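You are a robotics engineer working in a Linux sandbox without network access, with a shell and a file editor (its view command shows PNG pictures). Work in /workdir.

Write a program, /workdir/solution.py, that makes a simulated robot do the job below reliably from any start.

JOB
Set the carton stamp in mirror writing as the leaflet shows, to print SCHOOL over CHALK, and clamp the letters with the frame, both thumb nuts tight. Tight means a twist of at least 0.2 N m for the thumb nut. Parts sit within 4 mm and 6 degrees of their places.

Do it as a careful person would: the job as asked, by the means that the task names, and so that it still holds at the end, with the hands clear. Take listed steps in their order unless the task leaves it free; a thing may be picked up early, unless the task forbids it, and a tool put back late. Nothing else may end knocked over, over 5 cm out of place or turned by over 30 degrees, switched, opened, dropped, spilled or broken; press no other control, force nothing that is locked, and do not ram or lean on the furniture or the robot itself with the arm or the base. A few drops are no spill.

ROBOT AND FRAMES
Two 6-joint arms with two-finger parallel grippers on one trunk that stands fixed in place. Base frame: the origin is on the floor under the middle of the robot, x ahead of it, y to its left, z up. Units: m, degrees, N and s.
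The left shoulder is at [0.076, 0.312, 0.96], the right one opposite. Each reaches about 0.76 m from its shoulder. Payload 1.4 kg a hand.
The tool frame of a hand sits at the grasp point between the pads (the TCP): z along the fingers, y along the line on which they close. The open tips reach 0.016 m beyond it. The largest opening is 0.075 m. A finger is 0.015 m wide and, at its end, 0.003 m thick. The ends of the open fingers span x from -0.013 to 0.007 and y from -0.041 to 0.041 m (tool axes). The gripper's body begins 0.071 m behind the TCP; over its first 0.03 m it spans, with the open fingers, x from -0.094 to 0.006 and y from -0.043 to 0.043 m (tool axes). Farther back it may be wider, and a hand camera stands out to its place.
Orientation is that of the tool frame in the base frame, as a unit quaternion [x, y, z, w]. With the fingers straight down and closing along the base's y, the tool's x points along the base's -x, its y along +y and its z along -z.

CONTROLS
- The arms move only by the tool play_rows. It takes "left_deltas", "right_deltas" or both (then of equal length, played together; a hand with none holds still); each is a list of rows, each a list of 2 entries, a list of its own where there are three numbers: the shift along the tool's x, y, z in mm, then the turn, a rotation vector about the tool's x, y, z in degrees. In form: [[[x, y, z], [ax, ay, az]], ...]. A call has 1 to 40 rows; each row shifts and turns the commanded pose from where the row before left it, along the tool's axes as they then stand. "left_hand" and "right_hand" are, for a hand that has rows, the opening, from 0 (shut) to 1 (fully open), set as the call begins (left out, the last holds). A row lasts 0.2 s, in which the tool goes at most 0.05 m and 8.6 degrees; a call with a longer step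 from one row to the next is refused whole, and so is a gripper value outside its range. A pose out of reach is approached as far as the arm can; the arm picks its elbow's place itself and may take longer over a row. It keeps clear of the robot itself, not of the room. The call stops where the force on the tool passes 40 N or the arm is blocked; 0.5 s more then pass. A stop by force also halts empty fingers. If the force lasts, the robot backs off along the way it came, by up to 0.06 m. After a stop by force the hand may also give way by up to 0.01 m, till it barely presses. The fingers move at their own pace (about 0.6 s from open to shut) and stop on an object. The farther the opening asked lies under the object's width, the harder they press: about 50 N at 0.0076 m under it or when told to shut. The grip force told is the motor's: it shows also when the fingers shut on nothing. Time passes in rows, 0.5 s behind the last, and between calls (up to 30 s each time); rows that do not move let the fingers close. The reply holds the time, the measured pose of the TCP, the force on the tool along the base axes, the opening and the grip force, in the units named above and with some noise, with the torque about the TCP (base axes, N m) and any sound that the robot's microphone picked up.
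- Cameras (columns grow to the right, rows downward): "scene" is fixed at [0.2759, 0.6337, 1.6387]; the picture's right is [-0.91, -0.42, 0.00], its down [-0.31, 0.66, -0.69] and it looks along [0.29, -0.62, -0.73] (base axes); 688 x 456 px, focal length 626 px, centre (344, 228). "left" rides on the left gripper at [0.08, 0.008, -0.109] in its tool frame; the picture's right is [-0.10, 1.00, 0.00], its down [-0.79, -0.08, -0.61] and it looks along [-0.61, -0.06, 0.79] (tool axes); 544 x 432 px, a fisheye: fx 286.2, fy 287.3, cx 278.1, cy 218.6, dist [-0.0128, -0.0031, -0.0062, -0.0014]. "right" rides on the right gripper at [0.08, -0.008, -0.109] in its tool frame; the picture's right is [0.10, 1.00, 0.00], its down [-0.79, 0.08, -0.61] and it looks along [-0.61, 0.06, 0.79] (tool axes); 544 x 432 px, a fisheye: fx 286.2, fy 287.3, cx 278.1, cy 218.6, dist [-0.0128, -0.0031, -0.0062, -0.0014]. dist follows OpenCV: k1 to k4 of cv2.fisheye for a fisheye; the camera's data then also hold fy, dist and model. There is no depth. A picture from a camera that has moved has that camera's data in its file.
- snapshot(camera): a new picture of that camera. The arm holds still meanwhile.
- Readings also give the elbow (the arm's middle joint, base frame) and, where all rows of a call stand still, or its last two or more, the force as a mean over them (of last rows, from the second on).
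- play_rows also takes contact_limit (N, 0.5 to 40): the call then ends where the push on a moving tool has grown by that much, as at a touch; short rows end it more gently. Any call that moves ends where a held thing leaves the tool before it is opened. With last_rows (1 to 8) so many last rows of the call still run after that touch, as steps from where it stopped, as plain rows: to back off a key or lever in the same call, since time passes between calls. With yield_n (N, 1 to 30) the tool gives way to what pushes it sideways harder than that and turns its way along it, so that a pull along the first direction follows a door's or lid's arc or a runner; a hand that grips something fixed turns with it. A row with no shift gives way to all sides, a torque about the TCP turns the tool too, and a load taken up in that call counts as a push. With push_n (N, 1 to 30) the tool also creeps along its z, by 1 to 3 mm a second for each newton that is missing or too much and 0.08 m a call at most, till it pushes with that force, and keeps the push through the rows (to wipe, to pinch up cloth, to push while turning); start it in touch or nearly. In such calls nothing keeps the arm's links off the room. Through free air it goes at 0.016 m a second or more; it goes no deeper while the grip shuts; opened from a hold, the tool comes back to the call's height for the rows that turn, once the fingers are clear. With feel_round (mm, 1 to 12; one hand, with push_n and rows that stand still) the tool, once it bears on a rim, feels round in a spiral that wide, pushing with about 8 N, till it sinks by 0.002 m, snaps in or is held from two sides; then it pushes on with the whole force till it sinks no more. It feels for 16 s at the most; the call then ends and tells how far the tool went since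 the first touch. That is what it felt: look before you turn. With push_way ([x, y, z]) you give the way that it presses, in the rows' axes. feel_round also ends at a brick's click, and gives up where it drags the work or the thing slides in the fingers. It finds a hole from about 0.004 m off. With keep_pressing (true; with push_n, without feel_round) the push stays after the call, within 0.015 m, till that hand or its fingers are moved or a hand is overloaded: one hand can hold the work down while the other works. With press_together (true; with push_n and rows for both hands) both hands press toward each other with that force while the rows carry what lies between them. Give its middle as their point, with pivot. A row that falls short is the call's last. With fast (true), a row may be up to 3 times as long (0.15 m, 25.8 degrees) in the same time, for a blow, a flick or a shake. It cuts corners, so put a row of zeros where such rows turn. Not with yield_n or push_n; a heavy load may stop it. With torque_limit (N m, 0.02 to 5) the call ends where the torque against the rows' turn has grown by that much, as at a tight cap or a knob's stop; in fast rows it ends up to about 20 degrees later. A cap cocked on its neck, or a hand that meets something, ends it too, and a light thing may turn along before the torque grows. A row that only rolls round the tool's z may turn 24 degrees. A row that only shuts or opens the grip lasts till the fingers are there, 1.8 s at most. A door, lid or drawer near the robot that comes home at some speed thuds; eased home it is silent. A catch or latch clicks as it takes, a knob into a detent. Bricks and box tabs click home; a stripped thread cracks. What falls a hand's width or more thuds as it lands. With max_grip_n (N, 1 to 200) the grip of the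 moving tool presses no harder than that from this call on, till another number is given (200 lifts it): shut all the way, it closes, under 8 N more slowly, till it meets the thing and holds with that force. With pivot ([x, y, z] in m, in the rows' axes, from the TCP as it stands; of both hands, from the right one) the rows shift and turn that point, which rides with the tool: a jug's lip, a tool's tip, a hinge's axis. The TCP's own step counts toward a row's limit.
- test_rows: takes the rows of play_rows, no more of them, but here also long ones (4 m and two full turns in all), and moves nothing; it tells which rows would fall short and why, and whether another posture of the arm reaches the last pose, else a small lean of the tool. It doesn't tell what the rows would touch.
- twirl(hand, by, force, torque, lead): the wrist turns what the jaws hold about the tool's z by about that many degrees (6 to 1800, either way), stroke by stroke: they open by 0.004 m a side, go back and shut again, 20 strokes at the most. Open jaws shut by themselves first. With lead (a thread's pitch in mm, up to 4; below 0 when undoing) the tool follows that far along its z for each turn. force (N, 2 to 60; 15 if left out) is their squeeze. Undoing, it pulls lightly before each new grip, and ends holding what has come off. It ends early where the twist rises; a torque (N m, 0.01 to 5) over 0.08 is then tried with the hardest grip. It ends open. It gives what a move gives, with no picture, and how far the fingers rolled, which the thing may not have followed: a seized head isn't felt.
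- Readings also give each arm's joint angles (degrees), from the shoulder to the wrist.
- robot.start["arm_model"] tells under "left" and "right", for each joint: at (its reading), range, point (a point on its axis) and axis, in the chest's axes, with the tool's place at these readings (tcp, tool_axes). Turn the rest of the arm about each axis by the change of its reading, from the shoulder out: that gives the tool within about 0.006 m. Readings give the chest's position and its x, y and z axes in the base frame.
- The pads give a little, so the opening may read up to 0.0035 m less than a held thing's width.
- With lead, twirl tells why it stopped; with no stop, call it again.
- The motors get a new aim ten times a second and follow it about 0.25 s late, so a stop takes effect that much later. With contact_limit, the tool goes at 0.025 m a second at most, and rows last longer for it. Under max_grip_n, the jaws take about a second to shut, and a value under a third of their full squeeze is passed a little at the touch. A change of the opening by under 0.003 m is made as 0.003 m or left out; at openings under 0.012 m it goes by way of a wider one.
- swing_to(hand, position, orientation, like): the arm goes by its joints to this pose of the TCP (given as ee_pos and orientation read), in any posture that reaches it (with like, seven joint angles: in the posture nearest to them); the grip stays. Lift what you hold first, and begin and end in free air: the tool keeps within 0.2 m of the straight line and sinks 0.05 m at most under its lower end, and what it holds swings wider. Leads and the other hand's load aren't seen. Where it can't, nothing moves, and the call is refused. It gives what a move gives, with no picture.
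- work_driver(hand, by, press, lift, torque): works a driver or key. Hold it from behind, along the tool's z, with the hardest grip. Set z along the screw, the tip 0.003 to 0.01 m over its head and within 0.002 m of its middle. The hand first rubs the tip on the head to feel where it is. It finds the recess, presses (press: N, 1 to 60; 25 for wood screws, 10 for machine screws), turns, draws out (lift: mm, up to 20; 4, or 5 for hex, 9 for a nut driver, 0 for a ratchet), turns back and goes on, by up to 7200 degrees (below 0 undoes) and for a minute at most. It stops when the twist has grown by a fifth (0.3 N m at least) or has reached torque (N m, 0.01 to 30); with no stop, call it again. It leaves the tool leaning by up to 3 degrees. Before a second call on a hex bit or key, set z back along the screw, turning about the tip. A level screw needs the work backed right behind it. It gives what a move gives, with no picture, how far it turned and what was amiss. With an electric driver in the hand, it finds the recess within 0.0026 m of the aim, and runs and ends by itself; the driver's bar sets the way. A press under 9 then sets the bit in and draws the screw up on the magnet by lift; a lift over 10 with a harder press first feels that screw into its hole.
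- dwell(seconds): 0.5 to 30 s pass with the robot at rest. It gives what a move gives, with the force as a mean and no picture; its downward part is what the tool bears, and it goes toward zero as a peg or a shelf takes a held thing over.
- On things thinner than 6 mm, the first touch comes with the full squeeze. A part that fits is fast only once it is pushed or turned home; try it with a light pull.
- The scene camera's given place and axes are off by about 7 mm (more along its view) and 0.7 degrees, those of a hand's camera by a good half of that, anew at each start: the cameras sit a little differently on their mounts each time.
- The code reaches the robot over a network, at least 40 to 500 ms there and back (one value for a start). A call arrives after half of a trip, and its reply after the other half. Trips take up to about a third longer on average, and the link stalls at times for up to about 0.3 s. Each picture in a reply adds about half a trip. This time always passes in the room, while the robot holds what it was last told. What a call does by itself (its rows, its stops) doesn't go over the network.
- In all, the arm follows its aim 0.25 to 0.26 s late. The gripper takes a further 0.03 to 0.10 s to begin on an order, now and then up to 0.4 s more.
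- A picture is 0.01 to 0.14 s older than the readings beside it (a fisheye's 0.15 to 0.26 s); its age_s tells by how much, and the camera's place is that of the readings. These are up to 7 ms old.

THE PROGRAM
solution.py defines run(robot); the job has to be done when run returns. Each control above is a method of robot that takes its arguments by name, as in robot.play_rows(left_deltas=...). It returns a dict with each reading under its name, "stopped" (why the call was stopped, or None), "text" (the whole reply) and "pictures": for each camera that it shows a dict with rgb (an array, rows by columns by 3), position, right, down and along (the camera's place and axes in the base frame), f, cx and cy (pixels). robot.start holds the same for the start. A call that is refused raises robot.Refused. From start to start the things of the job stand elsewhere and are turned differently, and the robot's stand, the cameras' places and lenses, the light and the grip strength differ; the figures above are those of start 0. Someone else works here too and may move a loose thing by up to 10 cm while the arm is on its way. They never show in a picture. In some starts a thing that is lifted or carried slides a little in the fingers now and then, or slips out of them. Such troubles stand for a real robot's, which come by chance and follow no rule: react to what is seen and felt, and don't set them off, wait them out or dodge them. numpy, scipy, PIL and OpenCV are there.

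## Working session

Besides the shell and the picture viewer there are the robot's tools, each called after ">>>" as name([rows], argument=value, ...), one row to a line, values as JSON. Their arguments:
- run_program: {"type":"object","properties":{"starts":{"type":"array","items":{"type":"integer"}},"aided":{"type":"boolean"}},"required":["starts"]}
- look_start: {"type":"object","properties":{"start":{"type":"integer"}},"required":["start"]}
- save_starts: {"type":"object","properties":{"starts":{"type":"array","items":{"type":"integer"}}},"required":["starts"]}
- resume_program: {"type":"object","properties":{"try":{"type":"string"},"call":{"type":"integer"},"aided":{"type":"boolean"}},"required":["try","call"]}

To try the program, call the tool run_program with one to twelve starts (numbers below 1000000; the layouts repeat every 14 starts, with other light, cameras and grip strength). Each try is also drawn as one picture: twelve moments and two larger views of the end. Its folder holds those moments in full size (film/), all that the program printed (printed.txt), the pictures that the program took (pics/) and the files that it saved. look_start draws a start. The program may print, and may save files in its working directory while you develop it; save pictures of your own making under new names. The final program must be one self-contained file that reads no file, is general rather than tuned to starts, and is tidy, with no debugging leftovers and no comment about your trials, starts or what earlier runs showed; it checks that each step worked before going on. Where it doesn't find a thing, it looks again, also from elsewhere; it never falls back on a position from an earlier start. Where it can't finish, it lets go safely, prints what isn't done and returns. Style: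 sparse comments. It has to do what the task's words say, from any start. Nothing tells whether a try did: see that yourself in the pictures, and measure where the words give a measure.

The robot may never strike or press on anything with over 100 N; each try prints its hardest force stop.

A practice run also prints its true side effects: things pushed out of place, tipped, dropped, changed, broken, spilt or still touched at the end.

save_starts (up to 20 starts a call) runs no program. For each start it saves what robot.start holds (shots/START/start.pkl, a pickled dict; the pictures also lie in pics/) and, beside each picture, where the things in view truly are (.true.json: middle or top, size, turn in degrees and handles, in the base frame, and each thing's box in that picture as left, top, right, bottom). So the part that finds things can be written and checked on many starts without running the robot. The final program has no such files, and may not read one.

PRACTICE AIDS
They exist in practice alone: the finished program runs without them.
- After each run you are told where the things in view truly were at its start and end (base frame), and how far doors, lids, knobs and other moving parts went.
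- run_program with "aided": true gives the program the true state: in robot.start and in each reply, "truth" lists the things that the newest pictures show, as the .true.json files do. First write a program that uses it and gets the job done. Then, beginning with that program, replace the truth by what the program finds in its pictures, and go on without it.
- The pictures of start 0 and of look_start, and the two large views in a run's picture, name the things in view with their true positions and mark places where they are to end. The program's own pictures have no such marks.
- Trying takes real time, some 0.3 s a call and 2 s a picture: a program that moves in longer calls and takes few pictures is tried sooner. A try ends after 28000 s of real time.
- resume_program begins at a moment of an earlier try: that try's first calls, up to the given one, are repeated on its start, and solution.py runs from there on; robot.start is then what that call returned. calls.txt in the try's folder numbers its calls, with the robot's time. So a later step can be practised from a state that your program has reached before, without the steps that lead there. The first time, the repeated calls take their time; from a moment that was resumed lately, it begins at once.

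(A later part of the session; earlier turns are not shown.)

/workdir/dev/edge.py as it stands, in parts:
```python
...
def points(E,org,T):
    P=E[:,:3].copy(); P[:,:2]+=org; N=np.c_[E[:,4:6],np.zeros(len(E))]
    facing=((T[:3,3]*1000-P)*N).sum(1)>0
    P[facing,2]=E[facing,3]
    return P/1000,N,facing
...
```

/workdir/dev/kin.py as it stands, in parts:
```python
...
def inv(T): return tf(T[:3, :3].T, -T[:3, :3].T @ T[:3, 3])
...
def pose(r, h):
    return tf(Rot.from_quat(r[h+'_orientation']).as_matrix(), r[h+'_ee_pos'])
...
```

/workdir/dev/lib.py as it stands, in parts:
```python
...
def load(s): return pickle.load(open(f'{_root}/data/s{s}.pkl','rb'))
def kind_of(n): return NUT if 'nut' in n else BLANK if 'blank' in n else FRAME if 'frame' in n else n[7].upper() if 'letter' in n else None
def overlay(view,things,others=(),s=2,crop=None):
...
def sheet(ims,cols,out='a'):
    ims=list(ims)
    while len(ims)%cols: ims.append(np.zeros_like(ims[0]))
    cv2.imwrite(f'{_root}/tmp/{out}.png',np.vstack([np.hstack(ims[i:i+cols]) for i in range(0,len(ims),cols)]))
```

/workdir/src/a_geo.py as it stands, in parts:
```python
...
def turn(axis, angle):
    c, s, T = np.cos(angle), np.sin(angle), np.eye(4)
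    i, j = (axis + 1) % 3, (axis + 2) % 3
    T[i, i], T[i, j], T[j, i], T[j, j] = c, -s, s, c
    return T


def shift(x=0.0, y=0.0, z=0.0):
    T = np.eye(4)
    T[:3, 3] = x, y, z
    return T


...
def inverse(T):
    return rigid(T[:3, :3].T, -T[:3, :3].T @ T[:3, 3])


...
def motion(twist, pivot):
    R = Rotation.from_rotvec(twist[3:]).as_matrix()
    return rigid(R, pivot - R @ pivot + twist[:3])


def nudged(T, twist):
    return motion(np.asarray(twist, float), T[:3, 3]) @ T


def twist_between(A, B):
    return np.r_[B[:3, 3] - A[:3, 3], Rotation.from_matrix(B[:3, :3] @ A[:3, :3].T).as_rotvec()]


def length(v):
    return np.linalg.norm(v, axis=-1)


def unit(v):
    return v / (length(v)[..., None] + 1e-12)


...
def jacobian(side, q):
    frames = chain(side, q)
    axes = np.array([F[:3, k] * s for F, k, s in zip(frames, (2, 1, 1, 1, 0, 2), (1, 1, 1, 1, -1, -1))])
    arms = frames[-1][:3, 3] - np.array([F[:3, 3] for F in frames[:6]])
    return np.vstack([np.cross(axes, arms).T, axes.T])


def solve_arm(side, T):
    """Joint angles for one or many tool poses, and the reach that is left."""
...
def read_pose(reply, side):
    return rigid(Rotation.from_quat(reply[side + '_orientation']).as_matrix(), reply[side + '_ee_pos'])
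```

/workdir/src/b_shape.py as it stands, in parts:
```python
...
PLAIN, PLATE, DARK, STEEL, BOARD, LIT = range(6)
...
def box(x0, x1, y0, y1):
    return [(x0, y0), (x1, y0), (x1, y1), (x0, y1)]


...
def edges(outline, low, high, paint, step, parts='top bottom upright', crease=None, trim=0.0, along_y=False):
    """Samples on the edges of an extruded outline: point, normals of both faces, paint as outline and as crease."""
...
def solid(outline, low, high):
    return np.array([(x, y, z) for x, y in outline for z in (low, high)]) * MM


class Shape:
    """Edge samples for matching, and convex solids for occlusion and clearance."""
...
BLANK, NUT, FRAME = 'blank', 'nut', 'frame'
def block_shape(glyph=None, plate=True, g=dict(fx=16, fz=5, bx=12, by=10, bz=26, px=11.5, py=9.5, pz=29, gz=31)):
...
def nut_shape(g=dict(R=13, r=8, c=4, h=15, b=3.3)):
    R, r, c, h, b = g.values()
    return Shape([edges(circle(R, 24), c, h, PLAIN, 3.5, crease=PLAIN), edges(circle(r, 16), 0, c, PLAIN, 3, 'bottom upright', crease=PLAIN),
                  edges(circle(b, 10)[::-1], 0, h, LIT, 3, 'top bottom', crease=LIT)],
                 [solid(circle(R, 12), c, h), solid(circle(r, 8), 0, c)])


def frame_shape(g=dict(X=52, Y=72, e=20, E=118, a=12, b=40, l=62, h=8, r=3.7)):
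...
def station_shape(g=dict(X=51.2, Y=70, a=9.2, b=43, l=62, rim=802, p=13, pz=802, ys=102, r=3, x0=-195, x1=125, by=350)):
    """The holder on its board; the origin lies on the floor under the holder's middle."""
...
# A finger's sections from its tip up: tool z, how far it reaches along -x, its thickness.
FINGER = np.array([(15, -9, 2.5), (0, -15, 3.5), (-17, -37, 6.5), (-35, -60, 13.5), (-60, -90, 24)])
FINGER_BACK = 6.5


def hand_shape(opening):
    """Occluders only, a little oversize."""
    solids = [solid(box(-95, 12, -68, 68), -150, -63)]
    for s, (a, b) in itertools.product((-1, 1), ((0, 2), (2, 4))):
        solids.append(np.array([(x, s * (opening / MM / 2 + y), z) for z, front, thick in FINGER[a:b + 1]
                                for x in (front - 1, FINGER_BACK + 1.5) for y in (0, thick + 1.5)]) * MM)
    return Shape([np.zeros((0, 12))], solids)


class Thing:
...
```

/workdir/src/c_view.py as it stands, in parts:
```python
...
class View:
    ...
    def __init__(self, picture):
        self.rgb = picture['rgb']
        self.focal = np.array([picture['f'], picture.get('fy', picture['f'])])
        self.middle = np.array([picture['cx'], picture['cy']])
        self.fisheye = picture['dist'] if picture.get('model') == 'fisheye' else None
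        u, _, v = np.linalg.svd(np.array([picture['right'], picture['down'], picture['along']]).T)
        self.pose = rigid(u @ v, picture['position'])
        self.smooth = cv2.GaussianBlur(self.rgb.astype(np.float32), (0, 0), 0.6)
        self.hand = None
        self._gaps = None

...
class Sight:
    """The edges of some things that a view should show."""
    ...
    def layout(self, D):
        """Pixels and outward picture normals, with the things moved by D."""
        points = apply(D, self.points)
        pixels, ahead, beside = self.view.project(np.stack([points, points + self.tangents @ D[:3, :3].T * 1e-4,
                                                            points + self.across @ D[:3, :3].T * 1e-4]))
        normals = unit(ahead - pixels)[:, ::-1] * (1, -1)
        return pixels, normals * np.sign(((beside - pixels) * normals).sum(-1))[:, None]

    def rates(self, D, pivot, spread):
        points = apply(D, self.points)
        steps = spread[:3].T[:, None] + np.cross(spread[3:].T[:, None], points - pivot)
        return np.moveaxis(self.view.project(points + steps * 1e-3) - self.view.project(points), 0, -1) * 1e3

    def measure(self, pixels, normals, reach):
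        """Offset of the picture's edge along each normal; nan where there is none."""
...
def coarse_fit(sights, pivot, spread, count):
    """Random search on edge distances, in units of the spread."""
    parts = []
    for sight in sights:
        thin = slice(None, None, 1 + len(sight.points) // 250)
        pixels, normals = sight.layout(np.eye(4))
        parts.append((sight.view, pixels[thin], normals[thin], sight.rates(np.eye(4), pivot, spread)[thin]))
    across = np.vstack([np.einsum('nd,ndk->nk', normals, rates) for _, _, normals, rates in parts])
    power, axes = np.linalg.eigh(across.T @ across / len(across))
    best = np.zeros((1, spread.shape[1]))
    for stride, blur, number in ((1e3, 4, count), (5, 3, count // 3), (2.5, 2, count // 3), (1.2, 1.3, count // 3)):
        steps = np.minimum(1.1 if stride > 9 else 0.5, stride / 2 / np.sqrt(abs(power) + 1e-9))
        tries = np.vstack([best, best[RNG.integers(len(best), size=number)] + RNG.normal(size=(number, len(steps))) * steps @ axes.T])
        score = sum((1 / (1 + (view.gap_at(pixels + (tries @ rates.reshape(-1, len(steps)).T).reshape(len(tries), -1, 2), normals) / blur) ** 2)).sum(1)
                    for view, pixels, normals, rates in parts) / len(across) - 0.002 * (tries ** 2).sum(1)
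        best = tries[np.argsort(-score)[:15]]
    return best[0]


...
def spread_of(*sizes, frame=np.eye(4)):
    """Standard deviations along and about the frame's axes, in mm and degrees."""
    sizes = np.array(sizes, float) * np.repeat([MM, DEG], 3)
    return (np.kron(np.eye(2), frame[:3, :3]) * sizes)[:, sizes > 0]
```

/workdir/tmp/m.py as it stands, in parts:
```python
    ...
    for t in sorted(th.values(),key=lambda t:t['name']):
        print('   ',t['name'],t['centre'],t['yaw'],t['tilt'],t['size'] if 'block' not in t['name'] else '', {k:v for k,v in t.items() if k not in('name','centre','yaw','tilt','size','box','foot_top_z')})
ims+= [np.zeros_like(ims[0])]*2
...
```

View /workdir/tmp/a.png

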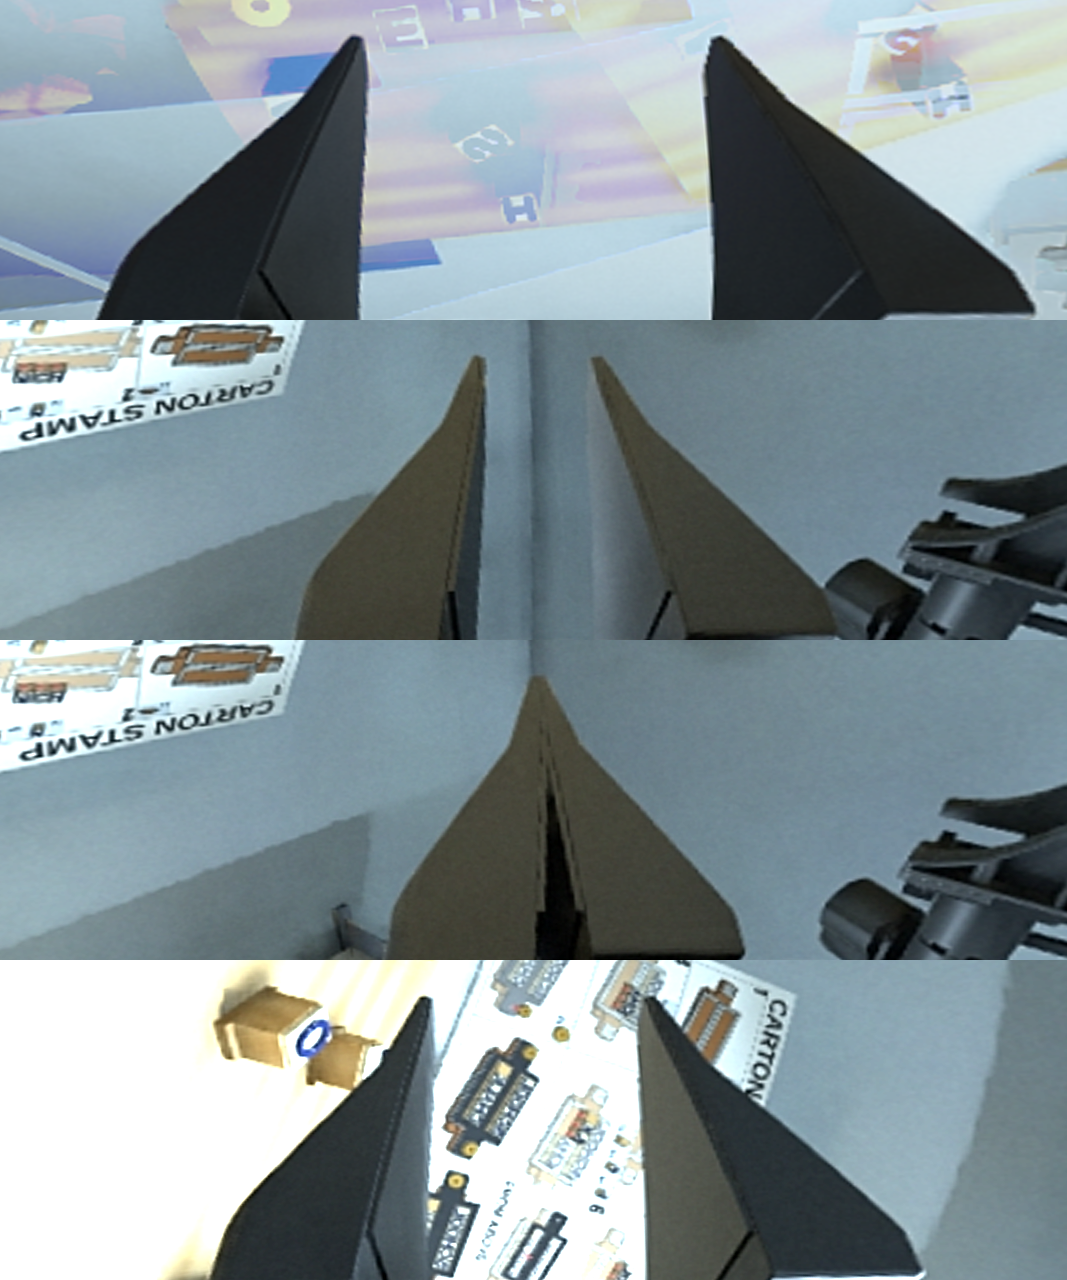

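```bash
cd /workdir/dev; sed -i "s/self.fisheye = picture\['dist'\] if/self.fisheye = list(picture['dist']) if/" ../src/c_view.py; time python t2.py
```

```text
mean [-1.74  0.47 -3.57 -0.03 -0.11 -0.01] std [3.16 2.49 4.24 0.15 0.12 0.11] match 0.7571978802990322
[ 0.2   0.17  0.1   0.07  0.03 -0.02 -0.04 -0.08 -0.11 -0.15 -0.17 -0.2  -0.2  -0.15 -0.11 -0.09 -0.07 -0.06 -0.02 -0.02  0.01  0.06  0.51  0.48  0.43  0.35  0.24 -0.42
 -0.34 -0.29 -0.26 -0.36  0.67  0.53  0.22  0.01 -0.3  -0.47 -0.7  -0.94]
mean [-0.06  0.46 -0.13 -0.04 -0.05 -0.01] std [3.18 2.42 4.39 0.2  0.14 0.15] match 0.8443638101899998
[ 0.15  0.14  0.07  0.05  0.03 -0.04 -0.05 -0.08 -0.11 -0.15 -0.15 -0.18 -0.05 -0.05 -0.06 -0.04 -0.02 -0.02  0.02  0.02  0.06  0.08  0.28  0.24  0.13  0.07 -0.01 -0.22
 -0.13 -0.08 -0.07 -0.17  0.16  0.19  0.09  0.01 -0.07 -0.13 -0.31 -0.44]
mean [-0.03  0.46 -0.1  -0.04 -0.01 -0.01] std [3.17 2.43 4.41 0.21 0.14 0.15] match 0.8587493472162389
[ 0.15  0.12  0.08  0.05  0.02 -0.04 -0.04 -0.08 -0.1  -0.12 -0.14 -0.16 -0.01 -0.01 -0.    0.    0.    0.01  0.03  0.05  0.08  0.09  0.21  0.16  0.07  0.   -0.06 -0.13
 -0.04 -0.01  0.   -0.09  0.04  0.12  0.05  0.03 -0.02 -0.01 -0.14 -0.24]
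mean [-0.03  0.46 -0.06 -0.04  0.01 -0.01] std [3.17 2.44 4.41 0.21 0.14 0.15] match 0.8615715179857325
[ 0.15  0.12  0.06  0.06  0.02 -0.03 -0.03 -0.06 -0.08 -0.12 -0.13 -0.15  0.02  0.02  0.02  0.02  0.01  0.02  0.03  0.05  0.08  0.09  0.17  0.14  0.05 -0.02 -0.09 -0.11
 -0.01  0.02  0.04 -0.07 -0.03  0.07  0.04  0.03  0.03  0.04 -0.05 -0.14]
[-0.12 -0.45 -1.87 -0.17  0.01  0.  ] [ 0.06  1.36  1.76  0.09  0.02 -0.02]
[0.28 0.56 0.42 0.14 0.16 0.19]
[[[8.36, 19.5, -46.13], [8.36, 7.4, -16.63]], [[8.36, 5.43, -9.13], [8.36, 2.28, 8.37]], [[5.86, 1.9, 15.9], [5.86, 0.9, 15.9]], [[-0.14, 0.57, 17.17], [-6.14, 0.57, 16.37]], [[-15.14, -0.06, 2.87], [-35.14, 2.09, -13.13]]]
real	0m4.009s
user	0m7.099s
sys	0m0.423s
```

```bash
cd /workdir; python - <<'E'
s=open('src/b_shape.py').read()
s=s.replace('''FINGER = np.array([(15, -9, 2.5), (0, -15, 3.5), (-17, -37, 6.5), (-35, -60, 13.5), (-60, -90, 24)])
FINGER_BACK = 6.5
''','''FINGER = np.array([(16, -9, 2.2), (2, -16, 3.4), (-14, -37, 6.2), (-32, -60, 13.5), (-58, -90, 24)])
FINGER_BACK = 7
# Stretches of a finger's silhouette as its camera sees it (y counts from the pad), with their numbers of samples.
FINGER_OUTLINE = [((7, 19.5, -47.1), (7, 7.4, -17.6), 12), ((7, 5.4, -10.1), (7, 2.3, 7.4), 10), ((4.5, 1.9, 14.9), (4.5, 0.9, 14.9), 5),
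                  ((-1.5, 0.6, 16.2), (-7.5, 0.6, 15.4), 5), ((-16.5, 0, 1.9), (-36.5, 2.1, -14.1), 8)]
''')
s=s.replace('''    """Occluders only, a little oversize."""
    solids = [solid(box(-95, 12, -68, 68), -150, -63)]
''','''    """The solids only serve to hide things, and are a little oversize."""
    rows, solids = [], [solid(box(-95, 12, -68, 68), -150, -61)]
    for s, (a, b, count) in itertools.product((-1, 1), FINGER_OUTLINE):
        a, b = (np.array([x, s * (opening / MM / 2 + y), z]) * MM for x, y, z in (a, b))
        for point in a + np.outer((np.arange(count) + 0.5) / count, b - a):
            out = s * unit(np.cross(b - a, CAMERA - point))
            toward = s * np.cross(out, unit(b - a))
            rows.append([*point, *unit(out + toward), *unit(out - toward), DARK, -1, 0])
''').replace("    return Shape([np.zeros((0, 12))], solids)","    return Shape([np.array(rows)], solids if hiding else solids[:1])").replace("def hand_shape(opening):","def hand_shape(opening, hiding=True):")
s=s.replace("FINGER_BACK = 7\n","FINGER_BACK = 7\nCAMERA = np.array([0.08, 0, -0.11])\n")
open('src/b_shape.py','w').write(s)
E
cat > src/d_loc.py <<'E'
# ---------------------------------------------------------------- where the hands truly are

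def find_mount(pictures, tool, opening):
    """The camera's pose in the tool frame, from the fingers' silhouette."""
    view = View(dict(pictures[0], rgb=np.max([p['rgb'] for p in pictures], 0)))
    view.pose = inverse(tool) @ view.pose
    fingers = Thing('hand', np.eye(4), hand_shape(opening, hiding=False))
    fit = Fit([Sight(view, [fingers])], view.pose[:3, 3], spread_of(4, 4, 4, 0.3, 0.3, 0.3), search=3000)
    return inverse(fit.motion) @ view.pose, fit.match


class ArmError:
    """Gaussian process for the twist from the read pose of a tool to its true pose."""
    FIXED = np.array([1.0, 1.2, 1.2, 1.8, 1.8, 1.8]) * DEG
    SMOOTH = np.array([0.15, 0.5, 0.5, 0.6, 0.6, 0.4]) * DEG
    PLAY = np.array([0.25, 0.1, 0.1, 0.25, 0.3, 0.3]) * DEG
    SCALE, STAND, FLOOR = 1.0, np.diag([6, 6, 2, 0, 0, 0]) * MM, np.diag([0.4 * MM] * 3 + [0.1 * DEG] * 3)

    def __init__(self, side):
        self.side, self.seen, self.solved = side, [], None

    def kernel(self, qa, Ja, qb, Jb):
        near = np.exp(-0.5 * (length(qa[:, None] - qb) / self.SCALE) ** 2)[..., None]
        K = np.einsum('aik,abk,bjk->aibj', Ja, self.FIXED ** 2 + near * self.SMOOTH ** 2, Jb, optimize=True)
        return (K + self.STAND[:, None] ** 2).reshape(6 * len(qa), -1)

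    def play(self, J):
        return J * self.PLAY ** 2 @ J.T + self.FLOOR ** 2

    def learn(self, read, true, covariance):
        q = solve_arm(self.side, read)[0]
        J = jacobian(self.side, q)
        self.seen = self.seen[-79:] + [(q, J, twist_between(read, true), covariance + self.play(J))]
        q, J, twists, noise = map(np.array, zip(*self.seen))
        K = self.kernel(q, J, q, J)
        for k, block in enumerate(noise):
            K[6 * k:6 * k + 6, 6 * k:6 * k + 6] += block
        self.solved = q, J, np.linalg.inv(K), twists.ravel()

    def predict(self, read):
        q = solve_arm(self.side, read)[0]
        J = jacobian(self.side, q)
        mean, covariance = np.zeros(6), self.kernel(q[None], J[None], q[None], J[None]) + self.play(J)
        if self.solved:
            qs, Js, weights, twists = self.solved
            cross = self.kernel(q[None], J[None], qs, Js)
            mean, covariance = cross @ weights @ twists, covariance - cross @ weights @ cross.T
        return mean, covariance


def find_hand(view, mount, guess, covariance, landmarks, others, opening):
    """The true tool pose for a picture; leaves the view posed accordingly."""
    view.hand, best = Thing('hand', guess, hand_shape(opening)), None
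    for widen, search in ((1, 1500), (1, 6000), (2.5, 9000)):
        tool, spread = guess, np.linalg.cholesky(covariance) * widen
        for step in range(2):
            view.pose, view.hand.pose = tool @ mount, tool
            fit = Fit([Sight(view, landmarks, others)], tool[:3, 3], spread, *((0, (2, 1.5)) if step else (search,)))
            tool = inverse(fit.motion) @ tool
        if best is None or fit.match > best[1].match + 0.02:
            best = tool, fit
        if best[1].match > 0.62:
            break
    view.pose, view.hand.pose = best[0] @ mount, best[0]
    return best


E
cat > dev/t3.py <<'E'
from lib import *
def truth_things(log,st=None):
    T={}
    for l in log:
        for t in l['truth']:
            if kind_of(t['name']): T.setdefault((t['name'],tuple(t['centre'])),t)
    return list(T.values())
if __name__=='__main__':
  for s in map(int,sys.argv[1:]):
    log=load(s); F=[t['centre'] for t in truth_things(log) if 'frame' in t['name']][0]
    st=Thing('station',shift(F[0]+.135,F[1])); fr=Thing(FRAME,shift(F[0],F[1],.767)); out=[]; t0=time.time()
    for h in SIDES:
        L=[l for l in log if l['cam']==h]
        X,m=find_mount([l['pic'] for l in L if l['tag']=='survey'],read_pose(L[0]['read'],h),0.075); E=ArmError(h); out.append(f'[{m:.2f}]')
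        for l in L:
            v=View(l['pic']); R=read_pose(l['read'],h); mean,cov=E.predict(R)
            T,f=find_hand(v,X,nudged(R,mean),cov,[st,fr],[],0.075)
            if f.match>0.5: E.learn(R,T,f.covariance*4)
            l.update(true=T,mount=X,cov=f.covariance,match=f.match); out.append(f'{f.match:.2f}/{np.linalg.norm(twist_between(nudged(R,mean),T)[:3])*1000:.0f}')
    print(s,' '.join(out),f'{(time.time()-t0)/len(log):.2f}s')
    pickle.dump(log,open(f'../data/s{s}.pkl','wb'))
E
cd dev; export OMP_NUM_THREADS=1 OPENBLAS_NUM_THREADS=1; python t3.py 0 1 2 3 4 5 6 7 8 9 10 11 12 13
```

```text
0 [0.89] 0.71/8 0.77/7 0.71/4 0.71/5 0.44/8 0.67/3 0.67/3 [0.88] 0.74/6 0.75/4 0.70/2 0.66/2 0.74/4 0.11s
1 [0.89] 0.74/2 0.86/2 0.77/1 0.73/2 0.56/1 0.68/1 0.70/2 0.64/1 0.74/1 0.72/1 [0.88] 0.80/4 0.88/3 0.76/1 0.75/2 0.74/2 0.85/2 0.78/3 0.74/3 0.09s
2 [0.90] 0.70/6 0.77/4 0.69/2 0.71/3 0.77/1 0.72/2 0.72/2 0.60/3 0.66/2 0.71/1 [0.86] 0.79/4 0.87/2 0.75/2 0.70/2 0.74/2 0.09s
3 [0.88] 0.73/2 0.88/3 0.76/1 0.76/3 0.67/2 0.70/1 0.72/1 [0.89] 0.82/2 0.76/2 0.75/2 0.71/3 0.74/3 0.09s
4 [0.88] 0.78/3 0.77/3 0.72/2 0.74/2 0.86/1 0.77/1 0.75/1 0.59/2 0.72/1 0.72/1 [0.88] 0.75/8 0.84/2 0.79/1 0.79/2 0.75/2 0.10s
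5 [0.87] 0.78/2 0.90/5 0.76/2 0.81/3 0.71/1 0.81/1 0.86/1 0.70/1 0.84/0 0.78/1 0.70/2 0.74/1 0.69/1 [0.88] 0.83/3 0.88/2 0.77/1 0.80/2 0.74/1 0.08s
6 [0.86] 0.73/6 0.78/5 0.72/1 0.71/2 0.48/6 0.69/3 0.68/1 [0.86] 0.77/4 0.80/1 0.76/2 0.75/1 0.75/2 0.10s
7 [0.91] 0.75/4 0.78/3 0.71/3 0.72/3 0.69/2 0.74/1 0.81/1 0.77/2 0.74/2 0.70/1 [0.89] 0.83/4 0.82/1 0.77/3 0.74/1 0.77/3 0.09s
8 [0.88] 0.77/2 0.86/3 0.76/3 0.77/4 0.74/1 0.72/2 0.81/1 0.73/3 0.71/3 0.64/2 [0.91] 0.79/2 0.79/2 0.77/3 0.73/2 0.78/2 0.85/4 0.87/3 0.68/2 0.08s
9 [0.86] 0.76/5 0.80/3 0.73/2 0.75/3 0.76/2 0.82/0 0.75/1 [0.90] 0.82/6 0.88/5 0.74/3 0.72/2 0.74/4 0.08s
10 [0.91] 0.82/2 0.88/1 0.78/2 0.82/4 0.75/1 0.80/1 0.86/1 [0.91] 0.81/4 0.79/5 0.79/2 0.79/4 0.75/3 0.08s
11 [0.89] 0.78/2 0.86/2 0.75/3 0.78/3 0.70/3 0.73/1 0.77/1 [0.91] 0.83/4 0.83/1 0.79/2 0.77/2 0.76/3 0.09s
12 [0.90] 0.75/6 0.81/8 0.70/3 0.77/5 0.69/3 0.81/1 0.74/4 0.69/1 0.75/3 0.59/1 [0.89] 0.83/4 0.86/1 0.72/2 0.74/1 0.73/4 0.82/3 0.82/2 0.64/3 0.08s
13 [0.90] 0.68/2 0.80/3 0.73/2 0.67/3 0.80/1 0.79/2 0.74/1 0.77/1 0.64/1 0.76/0 [0.91] 0.81/4 0.84/2 0.76/1 0.69/1 0.77/3 0.80/3 0.77/2 0.69/2 0.08s
```

```bash
cd /workdir/dev; cat > ba.py <<'E'
from lib import *
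from t3 import truth_things
import scipy.sparse as sp, scipy.sparse.linalg as spl
def world(s):
    log=load(s); TT=truth_things(log); F=[t['centre'] for t in TT if 'frame' in t['name']][0]
    st=Thing('station',shift(F[0]+.135,F[1])); fr=Thing(FRAME,shift(F[0],F[1],.767)); things=[]
    for t in TT:
        k=kind_of(t['name'])
        if k!=FRAME and t['tilt']<3:
            z=.751 if t['foot_top_z'][0]>.746 else .740
            th=Thing(k if k in SHAPES else 'letter',shift(*t['centre'][:2],z)@turn(2,(t['yaw']+90)*DEG)); th.letter=k; things.append(th)
    V=[]
    for l in log:
        v=View(l['pic']); v.pose=l['true']@l['mount']; v.hand=Thing('hand',l['true'],hand_shape(.075)); v.l=l; V.append(v)
    return log,st,fr,things,V
def shape_of(kind,G):
    if kind=='station': return station_shape(G['station'])
    if kind==FRAME: return frame_shape(G[FRAME])
    if kind==NUT: return nut_shape(G[NUT])
    return block_shape(GLYPHS.get(kind),kind!=BLANK,G['block'])
def grp(k): return k if k in('station',FRAME,NUT) else 'block'
if __name__=='__main__':
  G={'station':dict(station_shape.__defaults__[0]),FRAME:dict(frame_shape.__defaults__[0]),NUT:dict(nut_shape.__defaults__[0]),'block':dict(block_shape.__defaults__[2])}
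  names=[(a,b) for a in G for b in G[a]]
  W=[world(s) for s in range(14)]
  for it in range(4):
    base={k:shape_of(k,G) for k in SHAPES}; dP={}
    for k in base:
        dP[k]=np.zeros((len(base[k].edges),3,len(names)))
        for i,(a,b) in enumerate(names):
            if a==grp(k):
                for e in (1e-4,-1e-4):
                    E=shape_of(k,{**G,a:{**G[a],b:G[a][b]+e}}).edges
                    if len(E)==len(base[k].edges): dP[k][:,:,i]=(E[:,:3]-base[k].edges[:,:3])/e
    H=np.eye(len(names))*1.;g=np.zeros(len(names)); parts=[];allr=[]
    for log,st,fr,things,V in W:
        al=[st,fr]+things
        for t in al: t.shape=base[t.kind]
        n=6*len(V)+3*len(al); A=[];B=[];r=[]
        for i,v in enumerate(V):
            S=Sight(v,al); px,nr=S.layout(np.eye(4)); o=S.measure(px,nr,2.0 if it else 3)
            dist=length(S.points-v.pose[:3,3]); ok=np.isfinite(o)&((dist<.3)|(S.owner<2))
            Jp=np.einsum('nd,ndk->nk',nr,S.rates(np.eye(4),np.zeros(3),np.eye(6)[:,:3]*MM))
            a=np.zeros((len(o),n)); a[:,6*i:6*i+6]=np.einsum('nd,ndk->nk',nr,S.rates(np.eye(4),v.pose[:3,3],spread_of(1,1,1,1,1,1)))
            D=np.concatenate([np.einsum('ij,njk->nik',t.pose[:3,:3],dP[t.kind]) for t in al])[S.index]
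            for j,t in enumerate(al):
                m=S.owner==j
                if j: a[m,6*len(V)+3*j:6*len(V)+3*j+3]=np.c_[Jp[m,:2],(Jp[m]*np.cross(UP,S.points[m]-t.pose[:3,3])).sum(1)*DEG/MM]
            w=1/(1+(o[ok]/.6)**2)
            A.append(a[ok]*w[:,None]); B.append(np.einsum('ni,nik->nk',Jp,D)[ok]/MM*w[:,None]); r.append(o[ok]*w); allr.append(o[ok])
        A,B,r=np.vstack(A),np.vstack(B),np.concatenate(r); Hi=np.linalg.inv(A.T@A+np.eye(n)*.05); C=A.T@B
        H+=B.T@B-C.T@Hi@C; g+=B.T@r-C.T@Hi@(A.T@r); parts.append((Hi,C,A.T@r))
    d=np.linalg.solve(H,g)
    for (a,b),x in zip(names,d): G[a][b]+=x
    for (log,st,fr,things,V),(Hi,C,y) in zip(W,parts):
        u=Hi@(y-C@d)
        for i,v in enumerate(V):
            M=inverse(motion(u[6*i:6*i+6]*np.repeat([MM,DEG],3),v.pose[:3,3])); v.pose=M@v.pose; v.hand.pose=M@v.hand.pose
        for j,t in enumerate([st,fr]+things):
            x=u[6*len(V)+3*j:][:3]; t.pose=nudged(t.pose,[x[0]*MM,x[1]*MM,0,0,0,x[2]*DEG])
    print(np.median(abs(np.concatenate(allr))))
  for a in G: print(a,', '.join(f'{k}={v:.2f}' for k,v in G[a].items()))
  for s,(log,st,fr,things,V) in enumerate(W):
    for l,v in zip(log,V): l['true']=v.hand.pose
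    log[0]['things']=[(t.letter,t.pose) for t in things]
    pickle.dump(log,open(f'../data/s{s}.pkl','wb'))
  log,st,fr,things,V=W[1]
  sheet([overlay(V[i],[st,fr]+things,s=3)[:700] for i in (5,13)],1)
E
export OMP_NUM_THREADS=1 OPENBLAS_NUM_THREADS=1; time python ba.py
```

```text
0.40415199482635344
0.2872584818025541
0.24061040426141275
0.213562687186609
station X=51.79, Y=70.39, a=8.96, b=43.42, l=61.67, rim=802.44, p=13.48, pz=802.09, ys=101.56, r=3.00, x0=-195.95, x1=124.71, by=352.13
frame X=52.26, Y=72.28, e=20.04, E=118.76, a=12.14, b=40.28, l=62.28, h=7.56, r=3.77
nut R=12.71, r=8.39, c=4.43, h=15.00, b=3.00
block fx=16.03, fz=5.34, bx=12.61, by=9.86, bz=26.27, px=12.38, py=9.47, pz=28.82, gz=31.00
real	0m14.860s
user	0m13.985s
sys	0m0.824s
```

View /workdir/tmp/a.png

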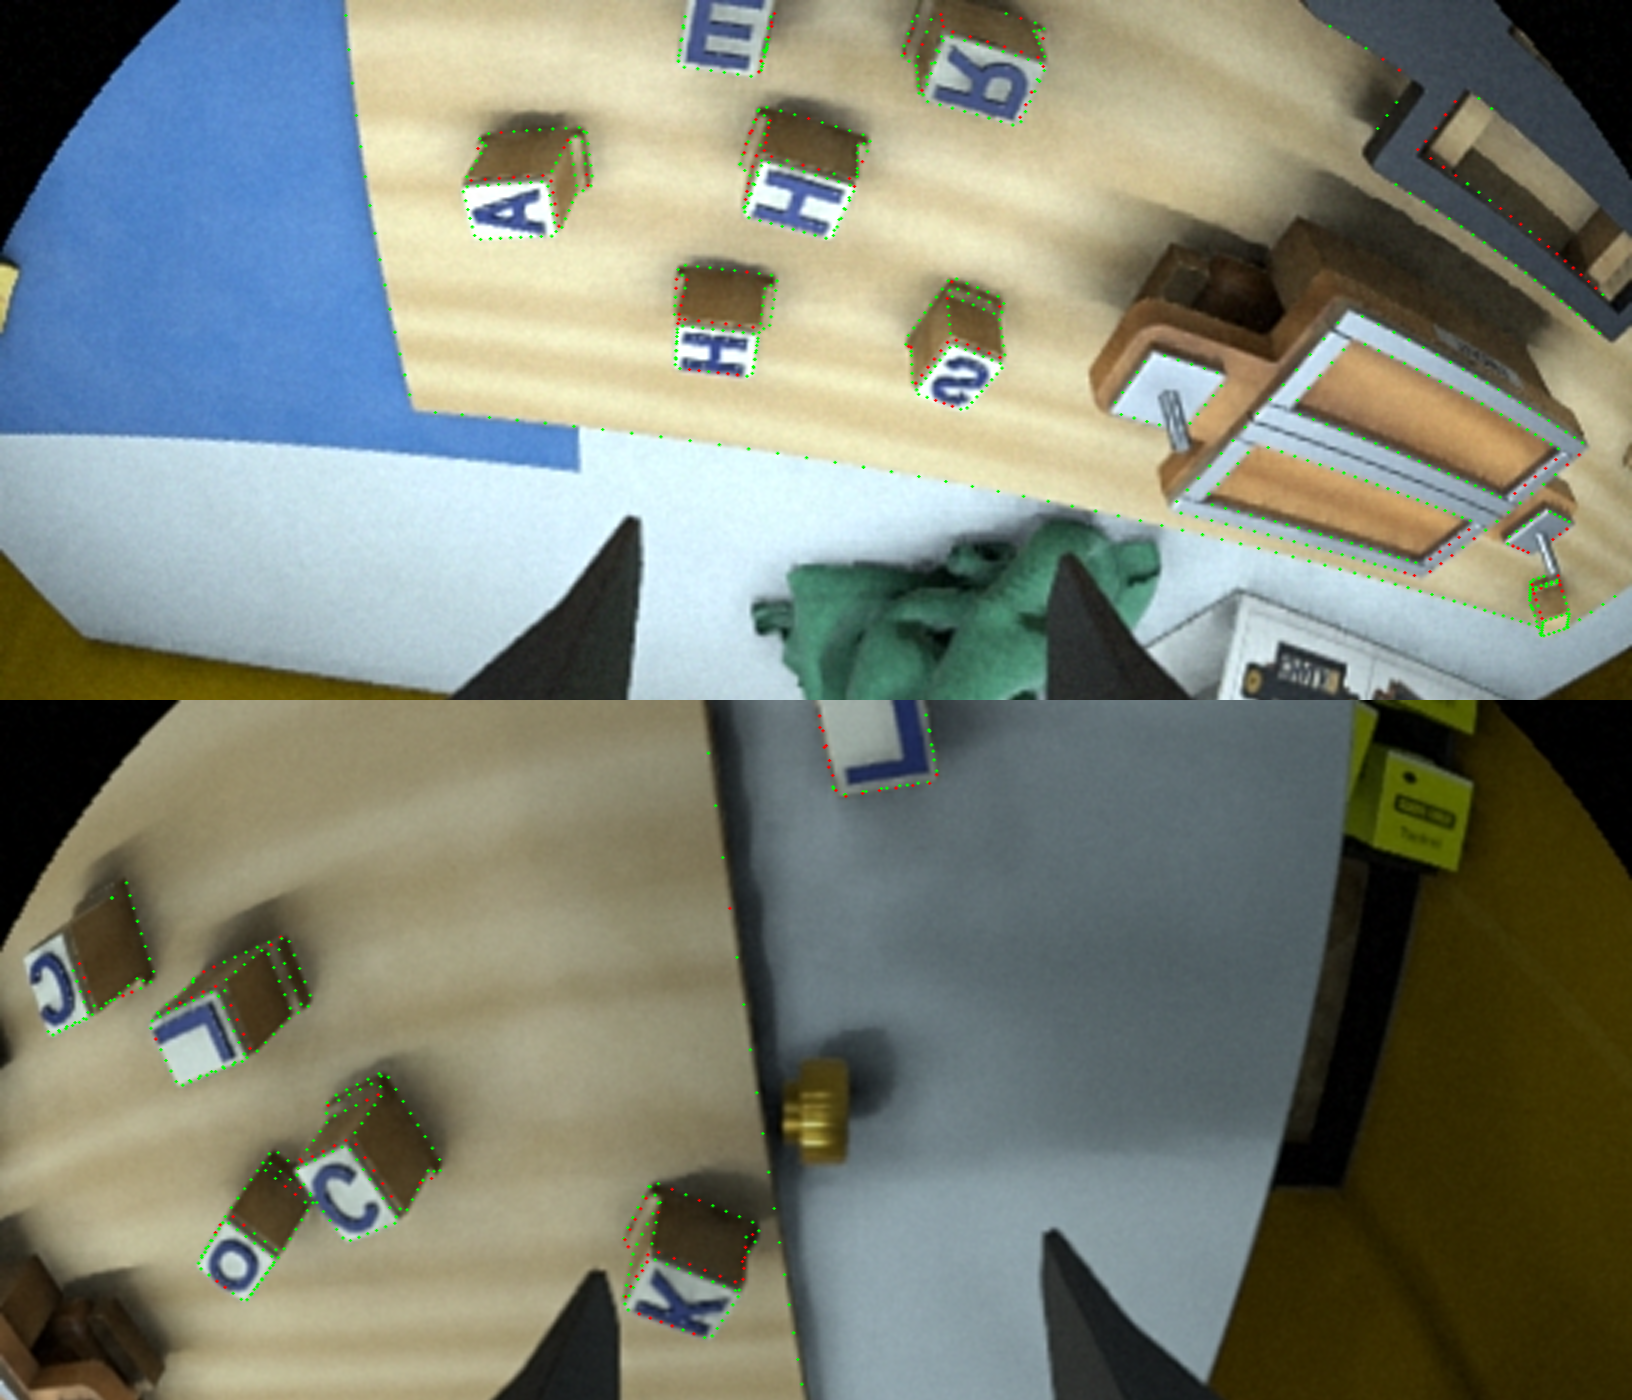

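```bash
cd /workdir/dev; python - <<'E'
s=open('ba.py').read()
s=s.replace("names=[(a,b) for a in G for b in G[a]]","names=[(a,b) for a in G for b in G[a] if not(a=='station' and b in('x0','x1','by'))]; G['block'].update(bx=13,px=12.5)")
s=s.replace("range(4):\n    base","range(9):\n    base").replace("2.0 if it else 3","2.0 if it>2 else 3")
s=s.replace("  for a in G: print","""  for log,st,fr,things,V in W[:5]:
    for h in SIDES:
      A=[];r=[];U=[v for v in V if v.l['cam']==h]
      for i,v in enumerate(U):
        S=Sight(v,[st,fr]+things); px,nr=S.layout(np.eye(4)); o=S.measure(px,nr,2.0); ok=abs(o)<1
        a=np.zeros((len(o),6*len(U)+5)); a[:,6*i:6*i+6]=np.einsum('nd,ndk->nk',nr,S.rates(np.eye(4),v.pose[:3,3],spread_of(1,1,1,1,1,1)))
        m=(px-v.middle)/286; a[:,-5:]=np.c_[nr*m,nr,(nr*m).sum(1)*(m*m).sum(1)]; A.append(a[ok]); r.append(o[ok])
      print(h,np.linalg.lstsq(np.vstack(A),np.concatenate(r))[0][-5:])
  for a in G: print""")
open('ba.py','w').write(s)
E
export OMP_NUM_THREADS=1 OPENBLAS_NUM_THREADS=1; python t3.py 0 1 2 3 4 5 6 7 8 9 10 11 12 13 >/dev/null; time python ba.py
```

```text
0.38288469193202485
0.2823812017301161
0.2339541874342987
0.20414397916047217
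0.19514965431753128
0.1903986069968357
0.18877461094271908
0.18805291173114697
0.18770857234211324
left [ 0.17  0.01 -0.57 -0.27 -0.18]
right [ 0.71  0.61  0.25 -0.49 -0.45]
left [ 0.4   0.32  0.51 -0.37 -0.4 ]
right [ 0.46  0.05  0.45 -0.53 -0.41]
left [ 0.24  0.08  1.37 -0.8  -0.45]
right [ 0.6   0.31  0.36 -0.36 -0.39]
left [ 0.09 -0.23  0.77 -0.21 -0.05]
right [-0.08 -0.7   0.23 -0.02  0.06]
left [-0.11 -0.46  0.25 -0.33 -0.3 ]
right [ 0.92  0.53  0.3  -0.42 -0.55]
station X=51.62, Y=69.81, a=8.92, b=43.28, l=60.98, rim=802.54, p=13.49, pz=802.21, ys=100.47, r=3.00, x0=-195.00, x1=125.00, by=350.00
frame X=51.99, Y=71.64, e=19.92, E=117.84, a=12.05, b=40.11, l=62.15, h=7.76, r=3.64
nut R=12.61, r=8.74, c=4.45, h=15.00, b=3.01
block fx=15.92, fz=5.62, bx=12.85, by=9.73, bz=25.33, px=12.36, py=9.41, pz=28.85, gz=31.00
real	0m30.821s
user	0m30.171s
sys	0m0.588s
```

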